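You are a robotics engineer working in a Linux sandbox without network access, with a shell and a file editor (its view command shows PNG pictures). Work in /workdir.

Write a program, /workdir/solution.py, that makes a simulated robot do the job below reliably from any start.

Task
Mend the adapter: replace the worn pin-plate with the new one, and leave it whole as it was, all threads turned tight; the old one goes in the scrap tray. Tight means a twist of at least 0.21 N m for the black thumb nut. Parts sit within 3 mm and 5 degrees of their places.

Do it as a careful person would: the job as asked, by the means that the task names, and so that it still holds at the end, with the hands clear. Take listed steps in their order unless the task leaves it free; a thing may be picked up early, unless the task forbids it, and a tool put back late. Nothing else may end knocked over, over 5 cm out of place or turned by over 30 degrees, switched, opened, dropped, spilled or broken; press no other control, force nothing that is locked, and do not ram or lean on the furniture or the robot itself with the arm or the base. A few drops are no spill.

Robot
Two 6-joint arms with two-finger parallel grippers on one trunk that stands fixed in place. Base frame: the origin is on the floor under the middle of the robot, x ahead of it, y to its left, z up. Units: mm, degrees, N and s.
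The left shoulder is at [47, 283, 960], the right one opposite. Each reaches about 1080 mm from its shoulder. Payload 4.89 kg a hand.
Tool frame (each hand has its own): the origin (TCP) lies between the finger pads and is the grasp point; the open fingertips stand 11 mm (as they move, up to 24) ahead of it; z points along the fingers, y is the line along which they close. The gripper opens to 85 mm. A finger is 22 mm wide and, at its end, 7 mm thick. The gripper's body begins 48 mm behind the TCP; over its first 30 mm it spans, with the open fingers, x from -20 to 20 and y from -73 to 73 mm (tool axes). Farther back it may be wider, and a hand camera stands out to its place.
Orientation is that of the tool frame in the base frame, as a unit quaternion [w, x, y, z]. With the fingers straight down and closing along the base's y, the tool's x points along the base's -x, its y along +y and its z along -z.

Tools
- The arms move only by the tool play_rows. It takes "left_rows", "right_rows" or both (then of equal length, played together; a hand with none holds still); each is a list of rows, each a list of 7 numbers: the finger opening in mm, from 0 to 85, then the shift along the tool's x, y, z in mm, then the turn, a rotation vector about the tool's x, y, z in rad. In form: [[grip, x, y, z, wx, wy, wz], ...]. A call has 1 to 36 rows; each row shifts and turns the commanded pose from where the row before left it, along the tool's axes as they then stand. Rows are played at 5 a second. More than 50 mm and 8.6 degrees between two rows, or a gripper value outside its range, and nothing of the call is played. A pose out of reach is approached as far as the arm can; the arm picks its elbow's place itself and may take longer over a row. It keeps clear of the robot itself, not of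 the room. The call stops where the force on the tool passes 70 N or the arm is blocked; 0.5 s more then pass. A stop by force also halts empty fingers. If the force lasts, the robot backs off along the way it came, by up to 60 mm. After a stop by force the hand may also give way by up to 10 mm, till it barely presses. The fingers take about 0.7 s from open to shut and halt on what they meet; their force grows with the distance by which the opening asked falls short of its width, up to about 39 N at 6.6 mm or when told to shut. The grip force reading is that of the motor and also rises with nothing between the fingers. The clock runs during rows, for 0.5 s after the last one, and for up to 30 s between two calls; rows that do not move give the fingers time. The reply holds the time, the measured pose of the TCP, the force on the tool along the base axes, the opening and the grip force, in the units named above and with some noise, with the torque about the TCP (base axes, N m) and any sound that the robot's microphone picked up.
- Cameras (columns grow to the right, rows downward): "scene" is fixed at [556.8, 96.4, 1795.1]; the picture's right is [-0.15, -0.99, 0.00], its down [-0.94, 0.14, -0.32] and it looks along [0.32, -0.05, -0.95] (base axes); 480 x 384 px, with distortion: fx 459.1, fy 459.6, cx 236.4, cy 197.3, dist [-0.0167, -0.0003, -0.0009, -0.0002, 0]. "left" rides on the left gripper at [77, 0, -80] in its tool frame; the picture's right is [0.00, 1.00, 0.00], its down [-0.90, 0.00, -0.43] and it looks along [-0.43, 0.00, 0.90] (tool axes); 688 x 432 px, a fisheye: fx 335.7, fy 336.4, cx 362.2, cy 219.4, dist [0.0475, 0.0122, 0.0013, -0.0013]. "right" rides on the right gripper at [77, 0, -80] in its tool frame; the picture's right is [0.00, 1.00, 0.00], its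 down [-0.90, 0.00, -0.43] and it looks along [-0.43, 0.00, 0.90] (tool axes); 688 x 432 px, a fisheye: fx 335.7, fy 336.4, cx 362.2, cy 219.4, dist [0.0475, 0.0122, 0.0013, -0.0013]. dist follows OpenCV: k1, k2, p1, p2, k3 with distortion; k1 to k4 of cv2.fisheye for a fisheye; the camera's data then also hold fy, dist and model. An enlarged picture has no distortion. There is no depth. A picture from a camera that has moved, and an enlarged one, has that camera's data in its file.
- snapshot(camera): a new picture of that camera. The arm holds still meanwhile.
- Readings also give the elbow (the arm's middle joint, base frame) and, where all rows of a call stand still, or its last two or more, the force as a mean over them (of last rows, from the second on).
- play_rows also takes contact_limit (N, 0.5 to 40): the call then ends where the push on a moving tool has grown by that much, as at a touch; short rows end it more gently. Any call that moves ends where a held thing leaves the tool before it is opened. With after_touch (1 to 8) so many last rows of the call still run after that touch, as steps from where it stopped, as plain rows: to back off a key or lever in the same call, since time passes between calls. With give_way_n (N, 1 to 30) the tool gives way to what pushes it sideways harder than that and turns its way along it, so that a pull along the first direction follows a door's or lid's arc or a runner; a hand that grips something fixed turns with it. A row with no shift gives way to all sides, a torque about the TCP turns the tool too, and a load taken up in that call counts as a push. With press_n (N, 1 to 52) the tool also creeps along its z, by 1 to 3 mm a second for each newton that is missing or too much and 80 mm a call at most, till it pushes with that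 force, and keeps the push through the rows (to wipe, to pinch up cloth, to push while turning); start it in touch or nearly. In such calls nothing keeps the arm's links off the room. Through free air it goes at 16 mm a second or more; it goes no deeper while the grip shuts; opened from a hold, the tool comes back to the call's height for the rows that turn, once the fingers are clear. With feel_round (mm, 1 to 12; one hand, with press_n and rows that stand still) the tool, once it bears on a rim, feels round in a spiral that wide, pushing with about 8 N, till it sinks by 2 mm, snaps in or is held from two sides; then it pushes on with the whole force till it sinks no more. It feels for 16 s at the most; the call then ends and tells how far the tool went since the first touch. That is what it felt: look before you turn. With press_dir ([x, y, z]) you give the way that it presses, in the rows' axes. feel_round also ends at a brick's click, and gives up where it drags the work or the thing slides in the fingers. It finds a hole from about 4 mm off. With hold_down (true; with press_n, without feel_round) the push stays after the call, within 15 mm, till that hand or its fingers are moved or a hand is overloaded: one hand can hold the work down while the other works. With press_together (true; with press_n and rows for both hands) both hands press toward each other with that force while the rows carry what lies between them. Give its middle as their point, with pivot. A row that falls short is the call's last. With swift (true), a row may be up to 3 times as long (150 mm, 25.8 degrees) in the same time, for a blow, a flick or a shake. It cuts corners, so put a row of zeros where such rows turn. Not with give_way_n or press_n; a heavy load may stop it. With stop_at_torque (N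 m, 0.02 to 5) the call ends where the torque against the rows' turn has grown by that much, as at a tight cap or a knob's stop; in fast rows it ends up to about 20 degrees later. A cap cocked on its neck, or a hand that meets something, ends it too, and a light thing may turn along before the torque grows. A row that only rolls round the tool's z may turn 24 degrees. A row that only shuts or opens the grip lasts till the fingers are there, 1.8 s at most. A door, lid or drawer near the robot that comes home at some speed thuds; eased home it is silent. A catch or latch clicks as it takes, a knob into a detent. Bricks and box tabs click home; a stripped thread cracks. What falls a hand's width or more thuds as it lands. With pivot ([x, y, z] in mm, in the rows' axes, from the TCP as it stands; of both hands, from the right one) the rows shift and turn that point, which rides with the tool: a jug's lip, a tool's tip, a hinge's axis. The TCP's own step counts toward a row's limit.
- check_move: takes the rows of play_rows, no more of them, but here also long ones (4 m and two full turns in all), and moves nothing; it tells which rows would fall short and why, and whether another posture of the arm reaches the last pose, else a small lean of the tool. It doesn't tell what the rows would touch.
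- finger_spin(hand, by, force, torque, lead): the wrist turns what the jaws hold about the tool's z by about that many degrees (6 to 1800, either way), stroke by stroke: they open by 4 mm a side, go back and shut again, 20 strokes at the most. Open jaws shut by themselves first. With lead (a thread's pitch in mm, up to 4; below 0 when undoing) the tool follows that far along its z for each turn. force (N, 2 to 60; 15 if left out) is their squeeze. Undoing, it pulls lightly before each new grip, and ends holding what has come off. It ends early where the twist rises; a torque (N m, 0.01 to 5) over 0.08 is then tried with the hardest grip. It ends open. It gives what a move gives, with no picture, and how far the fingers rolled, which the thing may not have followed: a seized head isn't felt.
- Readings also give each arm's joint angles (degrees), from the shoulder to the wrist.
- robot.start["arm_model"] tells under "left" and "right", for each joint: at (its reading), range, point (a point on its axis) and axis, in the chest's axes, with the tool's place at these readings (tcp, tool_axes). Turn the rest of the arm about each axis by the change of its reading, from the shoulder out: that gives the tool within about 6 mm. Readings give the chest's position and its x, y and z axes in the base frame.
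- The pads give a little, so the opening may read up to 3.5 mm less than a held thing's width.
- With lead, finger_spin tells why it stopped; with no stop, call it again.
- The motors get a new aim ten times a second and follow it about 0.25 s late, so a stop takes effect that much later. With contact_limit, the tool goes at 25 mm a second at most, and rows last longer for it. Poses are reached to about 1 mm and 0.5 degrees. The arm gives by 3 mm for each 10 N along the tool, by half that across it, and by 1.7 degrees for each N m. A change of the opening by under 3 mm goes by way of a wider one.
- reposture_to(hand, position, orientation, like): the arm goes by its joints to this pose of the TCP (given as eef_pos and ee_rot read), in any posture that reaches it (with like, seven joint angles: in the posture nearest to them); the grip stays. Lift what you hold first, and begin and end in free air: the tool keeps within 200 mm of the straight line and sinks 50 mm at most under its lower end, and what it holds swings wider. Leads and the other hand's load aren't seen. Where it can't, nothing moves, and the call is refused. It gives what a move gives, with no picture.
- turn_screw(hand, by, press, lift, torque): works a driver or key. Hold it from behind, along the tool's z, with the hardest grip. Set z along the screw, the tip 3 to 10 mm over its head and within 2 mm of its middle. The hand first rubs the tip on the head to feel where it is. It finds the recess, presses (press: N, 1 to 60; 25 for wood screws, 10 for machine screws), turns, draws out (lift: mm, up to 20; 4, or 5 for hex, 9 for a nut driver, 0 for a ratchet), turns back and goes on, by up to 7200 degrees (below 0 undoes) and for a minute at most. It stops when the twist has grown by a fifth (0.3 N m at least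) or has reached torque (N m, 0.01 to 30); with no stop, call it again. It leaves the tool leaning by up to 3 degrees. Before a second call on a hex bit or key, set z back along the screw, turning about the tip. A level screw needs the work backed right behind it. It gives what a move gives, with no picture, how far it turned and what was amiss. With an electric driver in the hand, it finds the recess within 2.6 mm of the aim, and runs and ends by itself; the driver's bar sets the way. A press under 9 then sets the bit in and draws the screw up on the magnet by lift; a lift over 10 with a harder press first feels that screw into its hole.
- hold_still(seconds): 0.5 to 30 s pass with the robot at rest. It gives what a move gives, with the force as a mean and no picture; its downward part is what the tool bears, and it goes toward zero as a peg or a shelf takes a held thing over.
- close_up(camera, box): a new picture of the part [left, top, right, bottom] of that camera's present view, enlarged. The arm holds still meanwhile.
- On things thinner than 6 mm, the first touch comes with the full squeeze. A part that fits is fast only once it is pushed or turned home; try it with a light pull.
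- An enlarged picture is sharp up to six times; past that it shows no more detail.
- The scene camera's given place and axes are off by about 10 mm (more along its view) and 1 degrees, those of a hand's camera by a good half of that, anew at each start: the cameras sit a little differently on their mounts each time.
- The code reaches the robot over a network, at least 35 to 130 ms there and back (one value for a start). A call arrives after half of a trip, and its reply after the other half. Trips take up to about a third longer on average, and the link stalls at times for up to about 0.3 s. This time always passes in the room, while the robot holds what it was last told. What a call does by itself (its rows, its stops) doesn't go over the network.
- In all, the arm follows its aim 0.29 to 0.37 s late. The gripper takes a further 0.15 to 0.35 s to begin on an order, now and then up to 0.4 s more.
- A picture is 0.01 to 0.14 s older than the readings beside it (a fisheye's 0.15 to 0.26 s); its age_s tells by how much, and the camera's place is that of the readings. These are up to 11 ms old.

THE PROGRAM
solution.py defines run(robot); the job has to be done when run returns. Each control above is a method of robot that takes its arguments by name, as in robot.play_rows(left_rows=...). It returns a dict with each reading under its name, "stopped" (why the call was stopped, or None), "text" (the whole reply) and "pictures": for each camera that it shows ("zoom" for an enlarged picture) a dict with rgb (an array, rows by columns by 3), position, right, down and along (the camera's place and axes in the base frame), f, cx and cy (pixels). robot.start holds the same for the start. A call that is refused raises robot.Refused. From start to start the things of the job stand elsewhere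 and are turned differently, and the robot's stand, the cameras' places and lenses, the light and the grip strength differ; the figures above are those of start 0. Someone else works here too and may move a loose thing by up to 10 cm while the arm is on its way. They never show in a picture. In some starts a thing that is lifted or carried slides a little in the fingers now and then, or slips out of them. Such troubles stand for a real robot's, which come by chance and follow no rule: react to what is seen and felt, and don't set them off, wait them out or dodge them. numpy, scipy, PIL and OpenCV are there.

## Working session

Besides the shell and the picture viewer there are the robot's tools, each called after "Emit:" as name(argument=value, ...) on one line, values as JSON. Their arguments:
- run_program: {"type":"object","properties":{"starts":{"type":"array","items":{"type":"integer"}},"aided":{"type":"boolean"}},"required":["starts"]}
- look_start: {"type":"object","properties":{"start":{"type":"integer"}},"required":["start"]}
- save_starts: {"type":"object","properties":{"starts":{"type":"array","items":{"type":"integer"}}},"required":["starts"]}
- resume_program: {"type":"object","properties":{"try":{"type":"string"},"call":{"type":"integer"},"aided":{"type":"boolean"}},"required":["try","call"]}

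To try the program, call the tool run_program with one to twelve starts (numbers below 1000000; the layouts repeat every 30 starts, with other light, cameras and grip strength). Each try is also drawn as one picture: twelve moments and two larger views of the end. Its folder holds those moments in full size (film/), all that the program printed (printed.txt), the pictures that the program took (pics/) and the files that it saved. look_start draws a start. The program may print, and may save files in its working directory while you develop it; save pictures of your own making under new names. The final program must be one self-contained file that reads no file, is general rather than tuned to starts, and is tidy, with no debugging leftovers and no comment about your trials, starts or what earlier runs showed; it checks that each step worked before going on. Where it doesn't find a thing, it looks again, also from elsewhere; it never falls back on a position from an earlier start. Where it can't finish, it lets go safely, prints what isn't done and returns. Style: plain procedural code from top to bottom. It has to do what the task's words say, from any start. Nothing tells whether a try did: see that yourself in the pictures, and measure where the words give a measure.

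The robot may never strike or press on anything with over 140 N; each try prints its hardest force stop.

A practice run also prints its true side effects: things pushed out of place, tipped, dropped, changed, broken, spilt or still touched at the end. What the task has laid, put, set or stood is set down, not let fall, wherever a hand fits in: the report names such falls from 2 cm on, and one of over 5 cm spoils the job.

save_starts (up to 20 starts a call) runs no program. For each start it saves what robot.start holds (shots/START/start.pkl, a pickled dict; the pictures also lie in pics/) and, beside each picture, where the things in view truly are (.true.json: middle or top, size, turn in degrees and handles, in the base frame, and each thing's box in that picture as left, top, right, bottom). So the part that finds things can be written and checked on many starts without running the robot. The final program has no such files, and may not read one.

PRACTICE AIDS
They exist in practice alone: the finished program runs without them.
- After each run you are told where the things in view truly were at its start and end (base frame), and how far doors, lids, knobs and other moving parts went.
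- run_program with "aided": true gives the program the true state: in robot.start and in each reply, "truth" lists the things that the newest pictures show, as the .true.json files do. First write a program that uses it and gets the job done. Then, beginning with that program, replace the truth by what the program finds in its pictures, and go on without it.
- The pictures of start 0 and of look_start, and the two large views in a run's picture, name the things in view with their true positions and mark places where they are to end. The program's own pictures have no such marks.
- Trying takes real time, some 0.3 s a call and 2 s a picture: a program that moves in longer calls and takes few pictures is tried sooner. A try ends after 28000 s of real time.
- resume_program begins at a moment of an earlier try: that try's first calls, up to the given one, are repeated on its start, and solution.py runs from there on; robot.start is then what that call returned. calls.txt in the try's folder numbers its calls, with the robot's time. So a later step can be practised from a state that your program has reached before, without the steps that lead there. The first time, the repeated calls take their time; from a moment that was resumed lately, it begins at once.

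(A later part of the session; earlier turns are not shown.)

```bash
cd /workdir; cat src/c_motion.py src/d_find.py
```

```text
# ---------------------------------------------------------------- moving

def call(control, **arguments):
    """Use one of the robot's controls and keep the readings that it gives."""
    try:
        reply = getattr(world['robot'], control)(**arguments)
    except world['robot'].Refused as refusal:
        raise Trouble(f'{control} was refused: {refusal}') from None
    world['read'].update(reply)
    return reply


def tool_of(hand):
    turn = Rotation.from_quat(np.roll(world['read'][hand + '_ee_rot'], -1))
    return pose(world['read'][hand + '_eef_pos'], turn.as_rotvec(degrees=True))


def downward(position, yaw, lean=(0, 0, 0)):
    """The tool's pose with the fingers down and its x turned to yaw, then leant over."""
    return pose(position, lean) @ pose(turn=(0, 0, yaw)) @ pose(turn=(180, 0, 0))


def lean_of(tool):
    return 180 - tilt_of(tool)


def shoulder_of(hand):
    return np.add(world['read']['arm_model'][hand]['point'][0], world['read']['chest position'])


def arm_heading(hand, tool):
    """The direction in which the arm stretches out for this tool pose."""
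    arm = world['read']['arm_model'][hand]
    aside = np.subtract(arm['tcp'], arm['point'][0]) @ arm['axis'][1]
    x, y, _ = apply(tool, (0, 0, -HAND_LENGTH)) - shoulder_of(hand)
    return np.degrees(np.arctan2(y, x) - np.arcsin(aside / np.hypot(x, y)))


def coordinates(hand, tool):
    """The position, yaw and lean of a tool pose. The yaw jumps only where the wrist can't go."""
    lean, outward = turn_between(-UP, tool[:3, 2]), arm_heading(hand, tool)
    return np.r_[tool[:3, 3], outward + (yaw_of(pose(turn=-lean) @ tool) - outward) % 360, lean]


def line(hand, start, end, step=40):
    """The poses on the straight way from start (left out) to end, a row apart."""
    first, last = coordinates(hand, start), coordinates(hand, end)
    way = last - first
    count = int(max(norm(way[:3]) / step, (abs(way[3]) + norm(way[4:])) / 8)) + 1
    return [downward(c[:3], c[3], c[4:]) for c in np.linspace(first, last, count + 1)[1:]]


def route(hand, end):
    """The poses on a way to end that rises, passes over what stands near it, and comes down."""
    start, name = tool_of(hand), world['held'].get(hand)
    points = obstacles(name)
    load = corners_of(hand_solids(world['read'][hand + '_width']))
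    if name:
        load = np.r_[load, points_of(name, inv(start) @ world['at'][name])]
    way = [start] + line(hand, start, end, 30)
    floors = [points[norm(points[:, :2] - tool[:2, 3], axis=1) < 115 + 4 * lean_of(tool), 2]
              .max(initial=world['bench'] + 30) + CLEAR for tool in way]
    heights = np.array([floor - (load @ tool[2, :3]).min() for floor, tool in zip(floors, way)])
    heights = np.minimum(np.maximum.accumulate(heights), np.maximum.accumulate(heights[::-1])[::-1])
    way = [raised(tool, max(0, height - tool[2, 3])) for height, tool in zip(heights, way)]
    across = [tool for a, b in zip(way, way[1:]) for tool in line(hand, a, b)]
    return (line(hand, start, way[0], 25) + [way[0]] + across + [way[-1]]
            + line(hand, way[-1], end, 25))


def rows_for(hand, poses):
    steps = [inv(a) @ b for a, b in zip([tool_of(hand)] + poses, poses)]
    return [np.r_[world['grip'][hand], step[:3, 3], np.radians(turn_of(step))].round(6).tolist()
            for step in steps]


def has_room(hand, name, tool, width):
    """Whether the arm can take this pose at a thing, with the wrist and the open hand clear.

    The hand is not let lean out over the back of the bench, where unknown things stand.
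    """
    across = pose(turn=(0, 0, arm_heading(hand, tool)))[:3, 1]
    wrist, inward = apply(tool, (0, 0, -HAND_LENGTH)), unit(np.cross(across, tool[:3, 2]))
    joints = wrist + WRIST_LINK * np.array([inward, inward + across, inward - across, (0, 0, 0)])
    return (norm(joints[0] - shoulder_of(hand)) < ARM_LENGTH
            and norm(turn_between(inward, tool[:3, 0])) < WRIST
            and wrist[0] < max(tool[0, 3], world['at']['base'][0, 3]) + 30
            and depth_round(name, joints) < -62
            and overlap(name, hand_solids(width + FINGER_PLAY), tool) < -0.5)


def reaches(hand, end):
    """Whether the arm can go to this pose."""
    poses = line(hand, tool_of(hand), end)[::-5][::-1]
    return 'fall short' not in call('check_move', **{hand + '_rows': rows_for(hand, poses)})['text']


def pull_on(hand):
    """How hard the hand is drawn downward."""
    return -world['read'][hand + '_ft_force'][2]


def grips(hand):
    """Whether the fingers stand as far apart as the thing that they went for is wide."""
    return -4 < world['read'][hand + '_width'] - world['width'][hand] < 2.5


def lose(name):
    """Note that a thing and its riders have to be searched for, from where they last were."""
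    for thing in with_riders(name, np.eye(4)):
        world['lost'][thing] = world['at'].pop(thing)


def follow(hand, poses, **limits):
    """Move through these poses and come to rest. Returns whether one of the limits stopped it."""
    start, rows = tool_of(hand), rows_for(hand, poses + [poses[-1]] * 2)
    for first in range(0, len(rows), 36):
        stopped = call('play_rows', **{hand + '_rows': rows[first:first + 36]}, **limits)['stopped']
        if stopped:
            break
    if hand in world['held']:
        name = world['held'][hand]
        world['at'].update(with_riders(name, tool_of(hand) @ inv(start) @ world['at'][name]))
        if not grips(hand):
            lose(world['held'].pop(hand))
            set_grip(hand, world['width'][hand] + FINGER_PLAY)
            raise Trouble(f'the {name} has slipped out of the fingers')
    if stopped and not limits:
        raise Trouble(f'the {hand} arm stopped: {stopped}')
    return bool(stopped)


def move(hand, end, step=40, **limits):
    return follow(hand, line(hand, tool_of(hand), end, step), **limits)


def travel(hand, end):
    follow(hand, route(hand, end))


def set_grip(hand, opening):
    world['grip'][hand] = opening
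    follow(hand, [tool_of(hand)])


def align(hand, goal, within=0.45):
    """Nudge the tool till its readings agree with the goal; the joints have some play."""
    for _ in range(7):
        miss = inv(tool_of(hand)) @ goal
        if max(norm(miss[:3, 3] * [1, 1, 0.3]), norm(turn_of(miss) * [0.5, 0.5, 1])) < within:
            break
        move(hand, goal, 10)
        if norm(world['read'][hand + '_ft_force'][:2]) > 3:
            break


def lower(hand, depth, step, force=3):
    """Go straight down by this depth, or till a touch. Returns whether there was one."""
    return move(hand, raised(tool_of(hand), -depth), step, contact_limit=force)


def feel_down(hand):
    """Push lightly down and feel round in a small spiral, till what is held sinks no more."""
    tool = tool_of(hand)
    follow(hand, [tool], press_n=4, feel_round=2.5, press_dir=(-tool[2, :3]).tolist())


def roll(hand, angle, pitch=0.0, about=(0, 0, 0), **limits):
    """Turn round a line along the tool's z, following a thread of that pitch."""
    axis = tool_of(hand) @ pose(about)
    turns = np.linspace(0, angle, int(abs(angle) / 23.9) + 2)[1:]
    return follow(hand, [axis @ pose((0, 0, pitch * turn / 360), (0, 0, turn)) @ inv(pose(about))
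                         for turn in turns], **limits)


def wrist_of(hand):
    """How far the wrist is rolled from its middle, in the sense that tightens."""
    arm = world['read']['arm_model'][hand]
    sense = np.sign(np.dot(arm['axis'][-1], arm['tool_axes'][2]))
    return sense * world['read'][hand + '_joint angles'][-1]
# ---------------------------------------------------------------- finding things

def view_from(hand, picture):
    return dict(picture, hand=hand, tool=tool_of(hand),
                fingers=finger_solids(world['read'][hand + '_width']),
                smooth=cv2.GaussianBlur(picture['rgb'].astype(np.float32) / 120, (0, 0), 0.9))


def close_view(hand, name):
    """An enlarged picture of the place where a thing is thought to be."""
    lens = dict(world['lens'][hand], hand=hand, tool=tool_of(hand))
    size = np.array(lens['rgb'].shape[1::-1])
    pixels = np.clip(project(lens, points_of(name, world['at'][name])), 0, size)
    half = size.min() / 2
    middle = np.clip((pixels.min(0) + pixels.max(0)) / 2, half, size - half)
    box = np.r_[middle - half, middle + half].round().astype(int).tolist()
    return view_from(hand, call('close_up', camera=hand, box=box)['pictures']['zoom'])


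def wide_view(hand):
    """A whole picture from the hand. It also renews the map of where the bench is bare."""
    view = view_from(hand, call('snapshot', camera=hand)['pictures'][hand])
    if hand not in world['gain']:
        above_fingers = view['smooth'][:len(view['smooth']) * 2 // 3]
        world['gain'][hand] = np.float32(BENCH_COLOUR) / np.median(above_fingers, axis=(0, 1))
    shades, seen = flatten(view, world['bench'], world['at'])
    world['bare'][seen] = coloured(shades, ['bench'])[seen]
    return view


def shades_of(hand, picture):
    """Hue, saturation and brightness of a picture from this hand."""
    shades = cv2.cvtColor(picture * world['gain'][hand], cv2.COLOR_RGB2HSV)
    shades[..., 0] = (shades[..., 0] + 60) % 360 - 60
    return shades


def flatten(view, height, scene):
    """The picture laid out on the map at this height, and where it shows nothing of the scene."""
    eye = camera_of(view)[:3, 3]
    rays = np.dstack([MAP, np.full(MAP.shape[:2], height)]).reshape(-1, 3) - eye
    points = eye + rays * (eye[2] - world['bench']) / (eye[2] - height)
    pixels = project(view, points).reshape(MAP.shape).astype(np.float32)
    seen = unit(rays)[:, 2] < -0.4
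    seen[seen] = in_sight(view, points[seen], scene)
    flat = cv2.remap(view['smooth'], pixels, None, cv2.INTER_LINEAR)
    return shades_of(view['hand'], flat), seen.reshape(MAP.shape[:2])


def coloured(shades, colours):
    return np.any([cv2.inRange(shades, *np.float32(COLOURS[colour])) for colour in colours], axis=0)


def gaps_round(name, turned):
    """For the cells round a thing's middle, how far each lies from the thing, turned so."""
    outline = (points_of(name, turned @ pose(-middle_of(name)))[:, :2] / CELL).round()
    half = int(np.abs(outline).max() + 55 / CELL)
    outside = np.ones((2 * half + 1, 2 * half + 1), np.uint8)
    cv2.fillConvexPoly(outside, cv2.convexHull(outline.astype(np.int32) + half), 0)
    return cv2.distanceTransform(outside, cv2.DIST_L2, 5) * CELL


def sightings(view, name):
    """Rough poses at which the picture has a patch of the thing's colour and shape."""
    middle = middle_of(name)
    height = world['bench'] + middle[2]
    shades, seen = flatten(view, height, others_than(name))
    patches = np.float32(coloured(shades, THINGS[name]['colours']) & seen)
    ground = np.float32(np.where(seen, coloured(shades, ['bench']), 0.5)) - patches
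    turns = [pose(turn=(0, 0, yaw)) for yaw in range(0, 180, 180 if name in NUTS else 5)]
    scores = []
    for turned in turns:
        gaps = gaps_round(name, turned)
        inner, ring = np.float32(gaps == 0), np.float32((gaps > 4) & (gaps < 15 + middle[2]))
        scores.append(cv2.filter2D(patches, -1, inner / inner.sum()) ** 2
                      * (1 + cv2.filter2D(ground, -1, ring / ring.sum())))
    scores, found = np.array(scores), []
    while scores.max() > 0.2 and len(found) < 4:
        turn, row, column = np.unravel_index(scores.argmax(), scores.shape)
        found.append(pose((*MAP[row, column], height)) @ turns[turn] @ pose(-middle))
        scores[:, norm(MAP - MAP[row, column], axis=2) < 30 + 2 * middle[2]] = 0
    return found


def adopt(view, guesses, shift, angle, least):
    """Note the best of the guesses, slid and turned to fit the view. Returns whether it fits."""
    quality, fit = best_fit(view, guesses, (shift, shift, 0, 0, 0, angle))
    if quality > least:
        world['at'].update(fit)
    return quality > least


def spot(view, name):
    """Look in a whole picture for a thing that stands on the bench. Returns whether it is there."""
    before = world['at'].get(name, np.eye(4))
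    guesses = [with_riders(name, at @ pose(turn=(0, 0, 180 * (at[:3, 0] @ before[:3, 0] < 0))))
               for at in sightings(view, name)]
    return adopt(view, guesses, 15, 8, SURE_FIT)


def confirm(hand, name):
    """Measure a thing that should lie where it was last seen. Returns whether it does."""
    either_way = name not in NUTS + ('base', 'bridge', 'scrap tray') and not is_mounted(name)
    guesses = [with_riders(name, world['at'][name] @ pose(turn=(0, 0, yaw)))
               for yaw in ((0, 180) if either_way else (0,))]
    return adopt(close_view(hand, name), guesses, 8, 5, GOOD_FIT)


def lookouts(hand):
    return [downward((x, y, world['bench'] + 290), 180) for x, y in LOOKOUTS[hand]]


def find(hand, name):
    """Locate a thing: where it was last seen, else anywhere in sight, else from elsewhere."""
    known = name in world['at']
    if known and confirm(hand, name):
        return
    if not known or lies_flat(name):
        for lookout in [tool_of(hand)] * known + lookouts(hand):
            travel(hand, lookout)
            if spot(wide_view(hand), name):
                return
    if known and 'holds' in THINGS[name]:
        lose(name)
    raise Trouble(f'the {name} is not to be seen')


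def is_still_there(hand, name):
    """Locate a thing anew. Returns whether it is as near to the hand as it was thought to be."""
    before = inv(tool_of(hand)) @ world['at'][name]
    find(hand, name)
    return agree(before, inv(tool_of(hand)) @ world['at'][name], 8, 15)


def hover(hand, names, place):
    """Go to the tool pose that place() gives, till a look at these things bears it out."""
    for _ in range(5):
        travel(hand, place())
        if all(is_still_there(hand, name) for name in names):
            return
    raise Trouble(f'the hand does not get over the {names[-1]}')


def look_at_adapter():
    hover(WORKER, ['base'], lambda: downward(apply(world['at']['base'], (0, 0, 190)), 180))


def calibrate(hand, names):
    """Find these things, stacked as one, and measure the camera's mount on views all round them."""
    def stack(at):
        return {name: at @ pose(np.subtract(THINGS[name]['seat'], THINGS[first]['seat']))
                for name in names}

    first, given, play = names[0], world['mount'][hand], (6, 6, 6, 1, 1, 1)
    for lookout in lookouts(hand) * 2:
        travel(hand, lookout)
        view = wide_view(hand)
        quality, fit = best_fit(view, map(stack, sightings(view, first)), (15, 15, 6, 0, 0, 8))
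        if quality < GOOD_FIT - 0.2:
            continue
        at = raised(fit[first], world['bench'] - fit[first][2, 3])
        world['at'].update(stack(at))
        wide, close = [view], []
        for yaw, lean in ((90, 0), (180, 0), (180, 30), (270, 0)):
            middle = np.mean([place[:3, 3] for place in stack(at).values()], axis=0)
            travel(hand, downward(middle, yaw) @ pose(turn=(0, -lean, 0)) @ pose((0, 0, -124)))
            wide.append(view_from(hand, call('snapshot', camera=hand)['pictures'][hand]))
            at = fit_edges(wide, stack(at), (20, 20, 0, 0, 0, 5), (40, 24, 16, 8, 4), play)[first]
            world['at'].update(stack(at))
            close.append(close_view(hand, first))
        fit = max(stack(at), stack(at @ pose(turn=(0, 0, 180))), key=lambda way: support(close, way))
        fit = fit_edges(close, fit, (20, 20, 3 * (hand == WORKER), 0, 0, 10), (6, 4, 3, 2), play)
        if min(support([view], fit) for view in close) > GOOD_FIT:
            world['at'].update(fit)
            world['bench'] = fit[first][2, 3]
            return
        world['mount'][hand] = given
    raise Trouble(f'the {first} is not to be seen')


def free_cells(name, turned, hands, margin):
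    """Where the thing, turned so, has this much bare bench round it and these hands reach it."""
    taken = cv2.morphologyEx(np.float32(~world['bare']), cv2.MORPH_OPEN, np.ones((3, 3)))
    for other, at in others_than(name).items():
        cells = ((points_of(other, at)[:, :2] - MAP[0, 0]) / CELL).round().astype(np.int32)
        cv2.fillConvexPoly(taken, cv2.convexHull(cells), 1)
    free = cv2.filter2D(taken, -1, np.float32(gaps_round(name, turned) < margin)) < 5
    for hand in hands:
        free &= norm(MAP - shoulder_of(hand)[:2], axis=2) < 865
    return free


# ---------------------------------------------------------------- finding what has fallen

def colour_gaps(view, name):
    """How far each pixel is from one of the thing's colours. Known things may hide it."""
    shades = shades_of(view['hand'], view['smooth'])
    foreign = ~coloured(shades, THINGS[name]['colours'])
    limit = np.full(foreign.shape, 200.0)
    for other, at in world['at'].items():
        outline = cv2.convexHull(project(view, points_of(other, at)).astype(np.int32))
        covered = cv2.fillConvexPoly(np.zeros(foreign.shape), outline, 1) > 0
        foreign |= covered & coloured(shades, THINGS[other]['colours'][:1])
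        limit[covered] = 8
    return np.minimum(cv2.distanceTransform(np.uint8(foreign), cv2.DIST_L2, 5), limit)


def colour_fits(views, name, place):
    """Poses near the place at which the thing, lying any way, has its colours in all views."""
    centred = pose(-middle_of(name))
    points = apply(centred, points_on(THINGS[name]['body']))[::5] * 0.95
    gaps = [colour_gaps(view, name) for view in views]

    def misses(values):
        placed = apply(pose(values[:3], values[3:]), points)
        return np.concatenate([
            map_coordinates(gap, project(view, placed).T[::-1], order=1, mode='nearest')
            for view, gap in zip(views, gaps)] + [np.maximum(world['bench'] - placed[:, 2], 0)])

    random, count = np.random.default_rng(0), 12000
    starts = np.c_[random.normal(place, 60, (count, 2)),
                   random.triangular(5, 5, POST_TOP, count) + world['bench'],
                   Rotation.from_quat(random.normal(size=(count, 4))).as_rotvec(degrees=True)]
    best_in_cell = {}
    for start in sorted(starts, key=lambda start: np.minimum(misses(start), 40).sum()):
        best_in_cell.setdefault(tuple(start[:2] // 16), start)
    results = [least_squares(misses, start, loss='cauchy', f_scale=3, max_nfev=25).x
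               for start in islice(best_in_cell.values(), 40)]
    return [pose(result[:3], result[3:]) @ centred for result in results]


def levelled(name, at):
    """The pose with the thing exactly on one of its sides, if it is nearly so."""
    nearest = max(np.r_[at[:3, :3].T, -at[:3, :3].T], key=lambda axis: axis[2])
    middle = apply(at, middle_of(name))
    level = pose(middle, turn_between(nearest, UP)) @ pose(-middle) @ at
    return level if np.abs(points_of(name, level) - points_of(name, at)).max() < 2.5 else at


def examine(hand, name, place):
    """Look at a place from several sides for a thing that may lie any way, also on the adapter."""
    def refined(at):
        return fit_edges(views, {name: at}, (10,) * 6, (16, 10, 6, 4, 3, 2))[name]

    def merit(at):
        """The support of a pose, less if it floats, sinks into something or is another thing's."""
        gap = abs(depth_round(name, points_of(name, at)))
        unrest = np.interp(gap, (1.5, 5.5, 60), (0, 0.2, 0.7))
        taken = depth_round(name, apply(at @ pivot, [(0, 0, 0)])) > 4.5
        tumble = tilt_of(at) + norm(turn_of(inv(world['lost'][name]) @ at))
        return support(views, {name: at}) - unrest - taken - tumble / 6000

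    views, pivot = [], pose(THINGS[name]['holds'][-1][0][2, 3] * UP)
    world['grip'][hand] = 85
    for offset in ((-30, 0), (-40, 120), (-140, 0), (-40, -120)):
        x, y = np.minimum(place, (world['at']['base'][0, 3] + 40, np.inf)) + offset
        tool = downward((x, y, world['bench'] + 170), 180)
        if reaches(hand, tool):
            travel(hand, tool)
            views.append(wide_view(hand))
    if len(views) < 2:
        return False
    guesses = colour_fits(views, name, place)
    guesses += [raised(seat_of(name), height) for height in np.arange(0, THINGS[name]['entry'], 7)]
    at = max(map(refined, guesses), key=merit)
    at = max((refined(at @ pivot @ pose(turn=(0, 0, yaw)) @ pose(turn=(over, 0, 0)) @ inv(pivot))
              for yaw, over in product((0, 180), (0, 90, 180, 270))), key=merit)
    if merit(at) < SURE_FIT:
        return False
    world['at'][name] = levelled(name, at)
    return True


def search(hand, name):
    """Find a lost thing: under where it was last, else wherever something looks like it."""
    def places():
        yield world['lost'][name][:2, 3]
        for lookout in lookouts(hand):
            travel(hand, lookout)
            yield from (at[:2, 3] for at in sightings(wide_view(hand), name)[:2])

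    if hand == WORKER:
        with suppress(Trouble):
            look_at_adapter()
    if not any(examine(hand, name, place) for place in places()):
        raise Trouble(f'the {name} is nowhere to be seen')
    del world['lost'][name]
```

```bash
cd /workdir; cat src/e_handle.py src/f_job.py
```

```text
# ---------------------------------------------------------------- choosing grips

def stands_free(name, held, width, up):
    """Whether the hand, at this pose on a thing, stays above what the thing stands on."""
    hand = apply(held, corners_of(hand_solids(width)))
    return (hand @ up).min() > (corners_of(solids_of(name)) @ up).min() + 1.3


def way_up(name, held, width):
    """The thing's direction that is up when it is set down with this grip: upright, else on end."""
    along = unit(np.cross(held[:3, 1], UP)) if name in NUTS else np.array([1.0, 0.0, 0.0])
    slant = THINGS[name].get('slant', 0) * UP
    return next((up for up in (UP, unit(slant + along), unit(slant - along))
                 if stands_free(name, held, width, up) and held[:3, 2] @ up < -0.4), None)


def grips_on(name, at):
    """All tool poses on a thing that come from above, each with its width and its drawback."""
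    holds = THINGS[name]['holds']
    if name in NUTS:
        level = np.degrees(np.arctan2(at[2, 1], at[2, 0] + 1e-3))
        holds = [(holds[0][0] @ pose(turn=(0, 0, level + yaw)), holds[0][1])
                 for yaw in range(0, 180, 30)]
    for (box, size), swing, yaw in product(holds, range(0, 360, 15), (0, 180)):
        length, width, height = size
        turned = pose(turn=(0, swing, 0)) @ pose(turn=(0, 0, yaw))
        if lean_of(at @ box @ turned) > 62:
            continue
        face = np.array(list(product(np.linspace(-10, 10, 6) * (length > 0), [0],
                                     np.linspace(-0.45, 0.45, 10) * height)))
        for aside, depth in product((0, 4, -4, 8, -8), (7, 4, 3, 2, 0)):
            on_box = turned @ pose((aside, 0, depth - fingertip(width)))
            x, _, z = apply(inv(on_box), face).T
            missed = np.mean((np.abs(x) > 11) | (z > fingertip(width)))
            for shift in (0, 20, -20, 40, -40, 58, -58):
                if abs(shift) <= length / 2 and missed < 0.72:
                    yield (box @ pose((shift, 0, 0)) @ on_box, width,
                           200 * missed + abs(shift) + abs(aside) - depth)


def ranked_grips(name, at):
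    """The grips after which a thing at this pose can be set down; first square over its middle."""
    choices = []
    for held, width, drawback in grips_on(name, at):
        up = way_up(name, held, width) if stands_free(name, held, width, at[2, :3]) else None
        if up is not None:
            leans = lean_of(at @ held) ** 2 + norm(turn_between(-up, held[:3, 2])) ** 2
            wrist = abs(yaw_of(at @ held) % 360 - 170)
            choices.append((drawback + leans / 12 + 900 * (1 - up[2]) + wrist / 20, held, width))
    return [choice[1:] for choice in sorted(choices, key=lambda choice: choice[0])]


def best_grip(hand, name):
    """The tool's pose on a thing, and the width there, that is best as room and reach allow."""
    at = world['at'][name]
    for held, width in ranked_grips(name, at):
        if (has_room(hand, name, at @ held, width)
                and reaches(hand, raised(at @ held, HOVER if is_mounted(name) else 50))):
            return held, width
    lose(name)
    raise Trouble(f'the fingers cannot get at the {name}')


# ---------------------------------------------------------------- taking and placing

def close_on(hand, name):
    set_grip(hand, 0)
    if not grips(hand):
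        release(hand)
        lose(name)
        raise Trouble(f'the fingers have missed the {name}')


def release(hand):
    """Open the fingers and draw them up."""
    world['held'].pop(hand, None)
    set_grip(hand, world['width'][hand] + FINGER_PLAY)
    move(hand, raised(tool_of(hand), HOVER), 10)


def reach_round(hand, name):
    """Bring the open fingers down on both sides of a thing."""
    held = None

    def over_it():
        nonlocal held
        held, world['width'][hand] = best_grip(hand, name)
        world['grip'][hand] = world['width'][hand] + FINGER_PLAY
        return raised(world['at'][name] @ held, max(HOVER, THINGS[name]['entry'] * is_mounted(name)))

    hover(hand, [carrier_of(name)] * is_mounted(name) + [name], over_it)
    grip = world['at'][name] @ held
    align(hand, raised(grip, HOVER - 5), 1.2)
    if move(hand, grip, 3, contact_limit=4) and not agree(tool_of(hand), grip, 2.5, 3):
        release(hand)
        lose(name)
        raise Trouble(f'the fingers have met something over the {name}')
    align(hand, grip, 0.6)


def lift_off(hand, name, rise):
    """Draw the held thing gently up; if it sticks, put it back."""
    start = tool_of(hand)[2, 3]
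    if lower(hand, -max(rise, 8), 4, 8) or pull_on(hand) > 8:
        lower(hand, tool_of(hand)[2, 3] - start, 2, 12)
        release(hand)
        lose(name)
        raise Trouble(f'the {name} has stuck')


def rise_off_posts(name):
    return THINGS[name]['entry'] + 3 - height_over(name, seat_of(name))


def take(hand, name):
    """Grip a thing and lift it, clear of the adapter; a nut on its thread is turned off first."""
    reach_round(hand, name)
    on_adapter = is_mounted(name) or depth_in(solids_of(name), world['at'][name],
                                              points_of('base', world['at']['base'])) > -3
    if is_mounted(name) and name in NUTS:
        unscrew(hand, name)
    else:
        close_on(hand, name)
    world['held'][hand] = name
    lift_off(hand, name, rise_off_posts(name) * on_adapter)


def hold_of(hand):
    """The tool's pose on the thing that it holds."""
    return inv(world['at'][world['held'][hand]]) @ tool_of(hand)


def measure_held(hand):
    """See how the held thing sits in the fingers, where it may slide. Returns whether it shows."""
    name, view = world['held'][hand], close_view(hand, world['held'][hand])
    at = world['at'][name]
    freedom = (6, 1, 1, 0, 0, 0) if name in NUTS else (6, 1, 3, 0.3, 3, 1.5)
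    quality, fit = best_fit(view, [with_riders(name, at)], freedom)
    if quality < GOOD_FIT + 0.15 * (name not in NUTS):
        pads = tool_of(hand) @ pose((0, 0, fingertip(world['width'][hand]) - 5))
        guesses = [with_riders(name, pads @ pose((slide, 0, sag), (0, swing, 0)) @ inv(pads) @ at)
                   for slide, sag, swing in product((0, 8, -8), (0, 5), (0, 10, -10, 25, -25))]
        quality, fit = best_fit(view, guesses, (6, 1, 3, 0.3, 8, freedom[5]))
    if quality > GOOD_FIT:
        world['at'].update(fit)
    return quality > GOOD_FIT


def is_held_square(hand):
    """Whether the fingers hold the thing deep enough, from above and near its middle."""
    name, held = world['held'][hand], hold_of(hand)
    tip = apply(inv(THINGS[name]['holds'][0][0]) @ held, (0, 0, fingertip(world['width'][hand])))
    return lean_of(held) < 8 and tip[2] < 2.5 and norm(tip[:2]) < (1.8 if name in NUTS else 25)


def set_down(hand, place):
    """Lower the held thing onto a place till it bears, and let go."""
    name = world['held'][hand]
    move(hand, raised(place, height_over(name, place)) @ hold_of(hand), 10)
    if not lower(hand, height_over(name, place) - 9, 4):
        lower(hand, 20, 1)
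    height = height_over(name, place)
    if height > 15:
        wide_view(hand)
        raise Trouble(f'the {name} has met something on its way down')
    release(hand)
    world['at'].update(with_riders(name, place))
    if abs(height) > 3:
        lose(name)


def parking_place(hand, hands, margin):
    """A cell of the map with room to set the held thing down and take it again, and its pose."""
    name, held, width = world['held'][hand], hold_of(hand), world['width'][hand]
    near = world['at']['base'][:2, 3] + ((-150, -150) if HELPER in hands else (-130, 150))
    up = way_up(name, held @ pose((0, 0, -3)), width)
    stood = pose(turn=turn_between(UP if up is None else up, UP)) @ pose(-middle_of(name))
    stood = raised(stood, -points_of(name, stood)[:, 2].min())
    closing = (stood @ held)[:3, 1]
    for heading in (0, 180, 90, 45, 135):
        turned = pose(turn=(0, 0, heading - np.degrees(np.arctan2(closing[1], closing[0])))) @ stood
        free = free_cells(name, turned, hands, margin + 30 * (tilt_of(stood) > 45))
        later = [grip for grip in ranked_grips(name, turned)[:10] if way_up(name, *grip) is UP]
        for cell in np.argwhere(free)[np.argsort(norm(MAP[free] - near, axis=1))][:6000:100]:
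            place = pose((*MAP[tuple(cell)], world['bench'] + 2)) @ turned
            if has_room(hand, name, place @ held, width) and any(
                    has_room(hand, name, place @ grip, wide) for grip, wide in later):
                return tuple(cell), turned
    return None, None


def park(hand, name, hands=()):
    """Set the held thing down on bare bench near the adapter, within reach of these hands too."""
    hands = (hand, *hands)
    for margin, lookout in zip((50, 50, 42, 35, 25), cycle(lookouts(hand))):
        cell, turned = parking_place(hand, hands, margin)
        if cell is None:
            travel(hand, lookout)
            wide_view(hand)
            continue
        place = pose((*MAP[cell], world['bench'])) @ turned
        travel(hand, raised(place, 40) @ hold_of(hand))
        measure_held(hand)
        wide_view(hand)
        if free_cells(name, turned, hands, margin - 20)[cell]:
            set_down(hand, place)
            return
    raise Trouble(f'there is no room on the bench for the {name}')


def pass_on(hand, name):
    """Lay the held thing where the other hand can take it."""
    park(hand, name, [HELPER])


def is_passed_on(name):
    return lies_flat(name) and norm((world['at'][name][:3, 3] - shoulder_of(HELPER))[:2]) < 870


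def scrap(hand, name):
    """Lay the held thing on the floor of the scrap tray."""
    def place():
        ways = [world['at']['scrap tray'] @ pose(TRAY_FLOOR * UP, yaw * UP) for yaw in (0, 180)]
        return max(ways, key=lambda way: way[:3, 0] @ world['at'][name][:3, 0])

    if lean_of(hold_of(hand)) > 8 or abs(hold_of(hand)[0, 3]) > 45:
        park(hand, name)
        return
    hover(hand, ['scrap tray'], lambda: raised(place(), 42) @ hold_of(hand))
    measure_held(hand)
    set_down(hand, place())
    move(hand, raised(tool_of(hand), 80))
    if name in world['at'] and not confirm(hand, name):
        lose(name)


def is_scrapped(name):
    x, y, z = apply(inv(world['at']['scrap tray']), points_of(name, world['at'][name])).T
    return np.abs(x).max() < 99 and np.abs(y).max() < 59 and z.min() < TRAY_FLOOR + 3


def over_seat(name, height):
    """The pose of a part this far over its seat; a nut keeps the yaw that it has."""
    seat = raised(seat_of(name), height)
    return pose(seat[:3, 3], (0, 0, yaw_of(world['at'][name]))) if name in NUTS else seat


def slide_on(hand, name, bearing):
    """Lower the held part over the posts till it bears less than this high over its seat.

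    Where it catches on a tip or a shoulder, the hand feels round for the way on.
    """
    height = THINGS[name]['entry']
    for _ in range(5):
        if not measure_held(hand) or not is_held_square(hand):
            break
        align(hand, over_seat(name, height + 2.5) @ hold_of(hand))
        lower(hand, height - bearing + 9, 1)
        if height_over(name, seat_of(name)) > bearing:
            feel_down(hand)
            measure_held(hand)
        height = height_over(name, seat_of(name))
        if height < bearing:
            return True
    return False


def fit(hand, name):
    """Put the held part in its place on the adapter, or else lay it aside for a new grip."""
    if is_held_square(hand):
        hover(hand, [carrier_of(name)],
              lambda: over_seat(name, THINGS[name]['entry'] + CLEAR) @ hold_of(hand))
        if name in NUTS:
            roll(hand, -WRIST - wrist_of(hand))
        if slide_on(hand, name, THREAD + 2 if name in NUTS else 3):
            if name in NUTS:
                screw_down(hand, name)
            release(hand)
            world['at'].update(with_riders(name, over_seat(name, 0)))
            if not confirm(hand, name) or not is_seated(name):
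                lose(name)
            return
        print(f'The {name} has not gone on; it is gripped anew.')
        lift_off(hand, name, rise_off_posts(name))
    park(hand, name)


def is_fitted(name):
    return is_seated(name) and (name not in NUTS or name in world['tight'])


# ---------------------------------------------------------------- the nuts

def new_stroke(hand, name, wrist, height):
    """Let go of a nut that is this far up its thread, roll the wrist to there and grip anew."""
    width = world['width'][hand]
    world['at'][name] = raised(seat_of(name), height)
    set_grip(hand, width + FINGER_PLAY)
    roll(hand, wrist - wrist_of(hand))
    middle = apply(world['at'][name], (0, 0, 3.5 + fingertip(width)))
    move(hand, downward(middle, yaw_of(tool_of(hand))))
    close_on(hand, name)


def on_thread(hand):
    """Whether the gripped nut resists a light pull; if it doesn't, it is lifted a little."""
    free = tool_of(hand)[2, 3] + 4
    for _ in range(10):
        if tool_of(hand)[2, 3] > free:
            return False
        move(hand, raised(tool_of(hand), 1.5))
        if pull_on(hand) > 3.5:
            break
    move(hand, raised(tool_of(hand), -1.5))
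    return True


def unscrew(hand, name):
    """Turn a nut off its thread, stroke by stroke, and keep it in the fingers."""
    height = np.clip(height_over(name, seat_of(name)), 0, THREAD)
    world['tight'].discard(name)
    for _ in range(14):
        new_stroke(hand, name, WRIST, height)
        if roll(hand, -2 * WRIST, PITCH, stop_at_torque=0.8):
            break
        height = min(height + PITCH * 2 * WRIST / 360, THREAD)
        if height == THREAD and not on_thread(hand):
            depth = 3.5 + fingertip(world['width'][hand])
            world['at'][name] = tool_of(hand) @ pose((0, 0, depth), (180, 0, 0))
            return
    release(hand)
    raise Trouble(f'the {name} does not come off')


def screw_down(hand, name):
    """Start the held nut on its thread, run it down and turn it tight."""
    height, middle = THREAD, inv(hold_of(hand))[:3, 3]
    for stroke in range(14):
        start = wrist_of(hand)
        lead, about = (2 * PITCH, middle) if stroke == 0 else (PITCH, (0, 0, 0))
        stopped = roll(hand, WRIST - start, lead, about, stop_at_torque=0.12)
        height = max(height - PITCH * (wrist_of(hand) - start) / 360, 0)
        if stroke == 0:
            if not on_thread(hand):
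                raise Trouble(f'the {name} has not caught its thread')
            del world['held'][hand]
        if stopped and height < 2.5 and tighten(hand, name):
            world['tight'].add(name)
            return
        new_stroke(hand, name, -WRIST, height)
    release(hand)
    raise Trouble(f'the {name} does not get tight')


def tighten(hand, name):
    """Turn a nut that has come down on, in small steps. Returns whether it is tight."""
    if wrist_of(hand) > WRIST - 90:
        new_stroke(hand, name, 0, 0)
    twists = [0.0] * 3
    while len(twists) < 21 and np.mean(twists[-4:]) < TWIST_AIM:
        roll(hand, 5, PITCH)
        twists.append(world['read'][hand + '_moment'][2])
    print(f'The {name} takes {np.mean(twists[-4:]):.2f} N m.')
    return np.mean(twists[-4:]) > TWIST_ENOUGH
# ---------------------------------------------------------------- the job

def begin(robot):
    world.update(robot=robot, read=dict(robot.start), lens=robot.start['pictures'], gain={},
                 mount={}, grip={WORKER: 85, HELPER: 85}, width={}, held={}, at={}, lost={},
                 tight=set(), bench=BENCH_GUESS, bare=np.zeros(MAP.shape[:2], bool))
    for hand in (WORKER, HELPER):
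        camera = np.eye(4)
        camera[:3] = np.transpose([world['lens'][hand][key]
                                   for key in ('right', 'down', 'along', 'position')])
        mount = inv(tool_of(hand)) @ camera
        world['mount'][hand] = pose(mount[:3, 3], turn_of(mount))


def rest(hand):
    travel(hand, downward(RESTS[hand], 180))


def survey():
    """Find the adapter and the new pin-plate, and see where the bench is bare."""
    rest(HELPER)
    calibrate(WORKER, AS_FOUND)
    travel(WORKER, lookouts(WORKER)[1])
    spot(wide_view(WORKER), 'scrap tray')
    find(WORKER, 'new pin-plate')


def bring(hand, name, put, is_done):
    """Take a thing and put it in the given way; after a mishap, go on from where things are."""
    for _ in range(14):
        try:
            for thing in list(world['lost']):
                search(hand, thing)
            if hand not in world['held']:
                if name != 'board' and not is_seated('board') and not lies_flat('board'):
                    bring(hand, 'board', park, lies_flat)
                if is_done(name):
                    return
                take(hand, name)
            put(hand, name)
        except Trouble as trouble:
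            print(f'Trying again: {trouble}.')
    raise Trouble(f'the {name} could not be put in place')


def inspect():
    """Look the adapter over: every part has to be on its seat."""
    look_at_adapter()
    for name in MENDED[1:]:
        if not is_fitted(name):
            raise Trouble(f'the {name} is not in its place')
    rest(WORKER)


def clear_away():
    """Have the other hand take the worn plate to the scrap tray."""
    calibrate(HELPER, ['worn pin-plate'])
    find(HELPER, 'scrap tray')
    bring(HELPER, 'worn pin-plate', scrap, is_scrapped)
    rest(HELPER)


def give_up(hand):
    """Set down whatever the hand holds, let go and withdraw."""
    with suppress(Trouble):
        if hand in world['held']:
            park(hand, world['held'][hand])
    with suppress(Trouble):
        if hand in world['held']:
            lower(hand, tool_of(hand)[2, 3] - world['bench'], 3)
        if world['grip'][hand] == 0:
            release(hand)
        rest(hand)


def run(robot):
    steps = [('find the adapter and the new pin-plate', survey)]
    steps += [(f'take off the {name}', bring, WORKER, name, park, lies_flat)
              for name in NUTS + ('bridge', 'guide plate')]
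    steps += [('take off the worn pin-plate', bring, WORKER, 'worn pin-plate', pass_on, is_passed_on)]
    steps += [(f'fit the {name}', bring, WORKER, name, fit, is_fitted) for name in MENDED[1:]]
    steps += [('check the adapter', inspect),
              ('put the worn pin-plate in the scrap tray', clear_away)]
    begin(robot)
    for index, (_, step, *arguments) in enumerate(steps):
        try:
            step(*arguments)
        except Trouble as trouble:
            give_up(WORKER)
            give_up(HELPER)
            print(f'Stopped: {trouble}. Not done:', '; '.join(left[0] for left in steps[index:]))
            return
    print('The adapter is mended and tight, and the worn pin-plate is in the scrap tray.')
```

```bash
cd /workdir; cat dev/rec.py dev/xs.py dev/hook.py dev/build.py
```

```text
from scipy.optimize import minimize
COLOURS['sooty']=((-60,0,0),(300,0.36,68)); NUT_COL=['black','sooty']
for n in NUTS: THINGS[n]['colours']=NUT_COL

def silhouette(view, solids, at):
    """The pixels that solids at this pose cover."""
    mask = np.zeros(view['rgb'].shape[:2], np.uint8)
    for solid in solids:
        outline = project(view, apply(at, solid['edges'][:, 0])).round().astype(np.int32)
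        cv2.fillConvexPoly(mask, cv2.convexHull(outline), 1)
    return mask


def signs_of(view, name):
    """How much each pixel speaks for the thing, from -1 to 1.

    Its colour tells little where a known thing has that too, or in a patch that runs out of
    the picture. Another colour tells little where the thing may be hidden.
    """
    shades = shades_of(view['hand'], view['smooth'])
    own = coloured(shades, THINGS[name]['colours'])
    patches = cv2.connectedComponents(np.uint8(own), connectivity=4)[1]
    shared = np.isin(patches, np.append(patches[[0, -1]], patches[:, [0, -1]]))
    screened = silhouette(view, view['fingers'], view['tool']) > 0
    for other, at in sorted(world['at'].items(), key=lambda pair: pair[1][2, 3]):
        covered = cv2.dilate(silhouette(view, solids_of(other), at), None, iterations=2) > 0
        shared[covered] = coloured(shades, THINGS[other]['colours'][:1+(other in NUTS)])[covered]
        screened |= covered
    signs = np.float32(np.where(own, 1 - 0.95 * shared, 0.4 * screened - 0.6))
    return cv2.GaussianBlur(signs, (0, 0), 1.0)


def gain(views, name, at):
    return sum(np.sum(view['signs'], where=silhouette(view, THINGS[name]['body'], at) > 0) for view in views)
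def gain(views, name, at):
    masks = [silhouette(view, THINGS[name]['body'], at) for view in views]
    return sum(cv2.mean(view['signs'], mask)[0] * cv2.countNonZero(mask) for view, mask in zip(views, masks))


def likely_pose(views, name, place, lie, tumbled):
    """The pose near a place at which a thing, rolled by this angle, best matches the colours."""
    def placed(values):
        return (pose(values[:3], values[5] * UP) @ pose(turn=(0, values[4] * tumbled, 0))
                @ pose(turn=(lie + values[3] * tumbled, 0, 0)) @ centred)

    def loss(values):
        return -gain(views, name, placed(values))

    random, centred = np.random.default_rng(lie), pose(-middle_of(name))
    middles = random.uniform((-150, -150, 0), (150, 150, POST_TOP + 20), (100000, 3)) + (*place, world['bench'])
    signs = sum(map_coordinates(view['signs'], project(view, middles).T[::-1], order=0) for view in views)
    starts = np.c_[middles[np.argsort(-random.normal(signs, 0.3))[:150]], random.uniform(-1, 1, (150, 3)) * (30, 40, 180)]
    best = min(starts, key=loss)
    for step in (15, 5):
        simplex = np.r_[[best], best + step * np.eye(6)]
        best = minimize(loss, best, method='Nelder-Mead', options={'initial_simplex': simplex, 'maxfev': 150}).x
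    return placed(best)
exec(open('dev/off.py').read())
TN = {'base': 'adapter base', 'worn pin-plate': 'worn pin-plate', 'new pin-plate': 'pin-plate', 'guide plate': 'white guide plate', 'board': 'green reference board', 'bridge': 'red hold-down bridge', 'first nut': 'black thumb nut', 'second nut': 'black thumb nut', 'scrap tray': 'scrap tray'}
def loadx(f):
    d=pickle.load(open(f,'rb'))
    for v in d['views']: v['rgb']=cv2.imdecode(v['png'],1); prep(v)
    world.update(d['world']); return d
HZ={'worn pin-plate':11,'new pin-plate':11,'guide plate':9,'board':6.8,'bridge':16,'first nut':8,'second nut':8}
CASES='''012_start20/015 012_start20/016 015_start12/007 015_start12/010 015_start12/018 015_start12/031 015_start12/038 015_start12/081 015_start12/040 015_start12/078
015_start13/010 015_start13/014 015_start13/041 015_start13/042 015_start13/063 015_start15/007 015_start15/026 015_start19/013 015_start19/015 015_start19/029 015_start19/043 015_start19/045
015_start21/016 015_start21/018 015_start21/327 015_start22/016 015_start22/018 015_start23/019 015_start23/033 015_start23/053 015_start6/010 015_start6/016 015_start6/025 015_start6/027
015_start7/019 015_start7/043 015_start7/055 015_start7/091 015_start8/007 015_start8/010 015_start8/020 015_start8/032 015_start8/034'''.split()
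def path(c): return 'runs/'+c.replace('/','/x')+'.pkl'
def truth_of(d,name):
    tr=[t for t in d['truth'] if t['name']==TN[name] and 'centre' in t and not any(o in NUTS and norm(a[:2,3]-t['centre'][:2])<8 for o,a in world['at'].items() if name in NUTS)]
    return tr[0] if tr else None
import os
LAB=pickle.load(open('dev/labels.pkl','rb')) if os.path.exists('dev/labels.pkl') else {}
def case(c):
    d=loadx(path(c))
    if c=='015_start15/026': world['at'].update(with_riders('base',pose((834.9,105.1,739.84),(0,0,90))))
    if d['name'] in('guide plate','board'):
        for n in ('guide plate','board'):
            if n in world['at']: world['lost'][n]=world['at'].pop(n)
            world['lost'][n]=pose((*d['place'],800),(0,0,90))
    if c=='015_start7/091': LAB[c]={'first nut':pose((706.3,256.5,756),(180,0,0))}
    return d


# ======== development hook
import pickle as _pk, time as _tm, base64 as _b64, zlib as _zl, sys as _sys
np.set_printoptions(suppress=True, precision=2, linewidth=200)
_G = dict(n=0, pic=0, step=0, t0=_tm.time(), truth={}, log=[], depth=0)
def _log(*a):
    with open('log.txt', 'a') as f: print('%4d %6.1f' % (_G['n'], world.get('read', {}).get('time', 0)), *a, file=f)
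def _show(T): return np.r_[T[:3, 3], turn_of(T @ pose(turn=(0, 0, -yaw_of(T))))[:2], yaw_of(T)].round(2)
_print = print
def print(*a, **k):
    _print(*a, **k)
    if 'file' not in k: _log('PRINT', *a)
_call = call
def _maybe_drop(k):
    h = 'right' if 'right_rows' in k else 'left'
    if not _DROPS or h not in world['held']: return
    if 'plan' not in _G:
        _G['rng'] = np.random.default_rng(int(world['mount']['left'][:3, 3].sum() * 1e5) % 100003)
        _G['plan'] = set(_G['rng'].choice(_DROPS['steps'], _DROPS['n'], replace=False).tolist()); _log('DROPPLAN', _G['plan'])
    if _G['step'] in _G['plan']:
        _G['plan'].discard(_G['step']); rows = k[h + '_rows']; i = _G['rng'].integers(max(1, len(rows) - 2))
        k[h + '_rows'] = rows[:i] + [[min(85, world['width'][h] + 14)] + r[1:] for r in rows[i:i + 3]]; _log('DROP row', i, 'of', len(rows))
def call(control, **k):
    if control == 'play_rows' and _sys._getframe(2).f_code.co_name == 'travel': _maybe_drop(k)
    r = _call(control, **k); _G['n'] += 1
    for t in r.get('truth', []):
        if 'centre' in t: _G['truth'].setdefault(t['name'], [])
    if 'truth' in r: _G['last'] = r['truth']
    if control in ('play_rows', 'hold_still'):
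        h = 'right' if 'right_rows' in k else 'left'
        extra = [l for l in r['text'].split('\n') if not l.startswith(('left', 'right', 'chest', 'time'))]
        _log('  ', _sys._getframe(2).f_code.co_name, _sys._getframe(3).f_code.co_name, h[0], len(k.get(h + '_rows', [])), r[h + '_eef_pos'], coordinates(h, tool_of(h))[3:6].round(1), 'q', r[h + '_joint angles'][6], 'F', r[h + '_ft_force'], 'Mz', r[h + '_moment'][2], 'w', r[h + '_width'], *[e[:400] for e in extra])
    if control == 'check_move' and 'fall short' in r['text']: _log('   check:', r['text'][:100])
    return r
def _overlay(view, guess, tag):
    im = cv2.convertScaleAbs(view['rgb'][..., ::-1].copy(), alpha=1.2)
    if guess:
        for v, P, n, e, f in match_edges([view], list(guess), {**world['at'], **guess}, 2):
            for (x, y), ok in zip(project(v, P), f): cv2.circle(im, (int(x * 16), int(y * 16)), 20, (0, 255, 0) if ok else (255, 0, 255), -1, cv2.LINE_AA, 4)
    cv2.putText(im, tag, (5, 25), 0, 0.7, (0, 255, 255), 2)
    return im
_TN = {'base': 'adapter base', 'worn pin-plate': 'worn pin-plate', 'new pin-plate': 'pin-plate', 'guide plate': 'white guide plate', 'board': 'green reference board', 'bridge': 'red hold-down bridge', 'first nut': 'black thumb nut', 'second nut': 'black thumb nut', 'scrap tray': 'scrap tray'}
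_best = best_fit
def best_fit(view, guesses, freedom, *a, **k):
    guesses = list(guesses); q, fit_ = _best(view, guesses, freedom, *a, **k); _G['pic'] += 1
    who = _sys._getframe(1).f_code.co_name; name = next(iter(fit_), '-'); tag = '%03d %s %s %.2f' % (_G['pic'], who, name, q)
    tr = [(t['centre'], t['yaw'], t['tilt']) for t in _G.get('last', []) if t['name'] == _TN.get(name) and 'centre' in t]
    _log('FIT', tag, len(guesses), _show(fit_[name]) if fit_ else '', 'd', _show(inv(guesses[0][name]) @ fit_[name]) if fit_ else '', *tr)
    cv2.imwrite('f%03d.jpg' % _G['pic'], _overlay(view, fit_, tag))
    v = {k: x for k, x in view.items() if k not in ('smooth', 'fingers', 'rgb')}; v['png'] = cv2.imencode('.png', view['rgb'])[1]; v['width'] = world['read'][view['hand'] + '_width']
    _pk.dump(dict(view=v, guesses=guesses, freedom=freedom, world=_state(False), truth=_G.get('last')), open('f%03d.pkl' % _G['pic'], 'wb'))
    return q, fit_
def _pack(view):
    v = {k: x for k, x in view.items() if k not in ('smooth', 'fingers', 'rgb')}; v['png'] = cv2.imencode('.png', view['rgb'])[1]; v['width'] = world['read'][view['hand'] + '_width']; return v
_colour_fits = colour_fits
def colour_fits(views, name, place):
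    _G['views'] = views; _G['pic'] += 1
    _pk.dump(dict(views=[_pack(v) for v in views], name=name, place=place, world=_state(False), truth=_G.get('last')), open('x%03d.pkl' % _G['pic'], 'wb'))
    return _colour_fits(views, name, place)
_examine = examine
def examine(hand, name, place):
    _G['views'] = []; t0 = _tm.time(); ok = _examine(hand, name, place)
    g = {name: world['at'][name]} if ok else {}
    tr = [(t['centre'], t['yaw'], t['tilt']) for t in _G.get('last', []) if t['name'] == _TN.get(name) and 'centre' in t]
    _log('EXAMINE %03d' % _G['pic'], name, place, ok, *((apply(g[name], middle_of(name)), 'yaw %.0f tilt %.0f q %.2f' % (yaw_of(g[name]), tilt_of(g[name]), support(_G['views'], g))) if ok else ()), *tr, '%.0fs' % (_tm.time() - t0))
    if _G['views']: cv2.imwrite('x%03d.jpg' % _G['pic'], np.hstack([_overlay(v, g, name) for v in _G['views'][:2]]))
    return ok
def _state(full=True):
    s = {k: v for k, v in world.items() if k not in ('robot', 'read', 'lens') and (full or k != 'bare')}
    if full:
        s['lens'] = {h: dict(p, rgb=np.zeros_like(p['rgb'])) for h, p in world['lens'].items()}
        s['read'] = {k: v for k, v in world['read'].items() if k != 'pictures'}
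    return s
def _step(f):
    def g(*a, **k):
        if _G['depth']: return f(*a, **k)
        _G['step'] += 1
        if _G['step'] < _FROM: return
        if _G['step'] > _UNTIL: raise SystemExit
        _log('STEP', _G['step'], f.__name__, *[x for x in a if isinstance(x, str)], 'wall %.0f' % (_tm.time() - _G['t0']))
        _pk.dump(_state(), open('state%02d.pkl' % _G['step'], 'wb'))
        _G['depth'] += 1
        try: return f(*a, **k)
        finally: _G['depth'] -= 1
    return g
for _n in ('survey', 'bring', 'inspect', 'clear_away'):
    if _n in globals(): globals()[_n] = _step(globals()[_n])
_begin = begin
def begin(robot):
    if not _STATE: return _begin(robot)
    _G['n'], s = min(((n, _pk.loads(_zl.decompress(_b64.b64decode(s)))) for n, s in _STATE), key=lambda p: norm(np.subtract(p[1]['read']['left_eef_pos'], robot.start['left_eef_pos'])) + norm(np.subtract(p[1]['read']['right_eef_pos'], robot.start['right_eef_pos'])))
    world.update(s, robot=robot); world['read'].update(robot.start)
_run = run
def run(robot):
    try: _run(robot)
    except SystemExit: pass
    _log('END wall %.0f' % (_tm.time() - _G['t0']))
"""build.py [final] | [until N] | [rundir-prefix step [until]]"""
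import os,sys,glob,base64,zlib,re
src=''.join(open(f).read().rstrip()+'\n\n\n' for f in sorted(glob.glob('src/*.py'))).rstrip()+'\n'
a=sys.argv[1:]
if a[:1]!=['final']:
    st,fr,un=[],0,99
    if a[:1]==['until']: un=int(a[1])
    elif a:
        fr=int(a[1]); un=int(a[2]) if len(a)>2 else 99
        for d in sorted(sum([glob.glob(x) for x in a[0].split(',')],[])):
            if not os.path.exists(f'{d}/state{fr:02d}.pkl'): continue
            calls=[int(l.split()[0]) for l in open(d+'/log.txt') if f'STEP {fr} ' in l][0]; print(d,'resume at call',calls)
            st.append((calls,base64.b64encode(zlib.compress(open(f'{d}/state{fr:02d}.pkl','rb').read())).decode()))
    if os.environ.get('EXTRA'): src+='\n'+open(os.environ['EXTRA']).read()
    src+=f'\n_STATE={st!r}\n_FROM={fr}\n_UNTIL={un}\n_DROPS={os.environ.get("DROPS","{}")}\n'+open('dev/hook.py').read()
open('solution.py','w').write(src); compile(src,'solution.py','exec')
print(len(src.split('\n')),'lines',len(src),'bytes')
```

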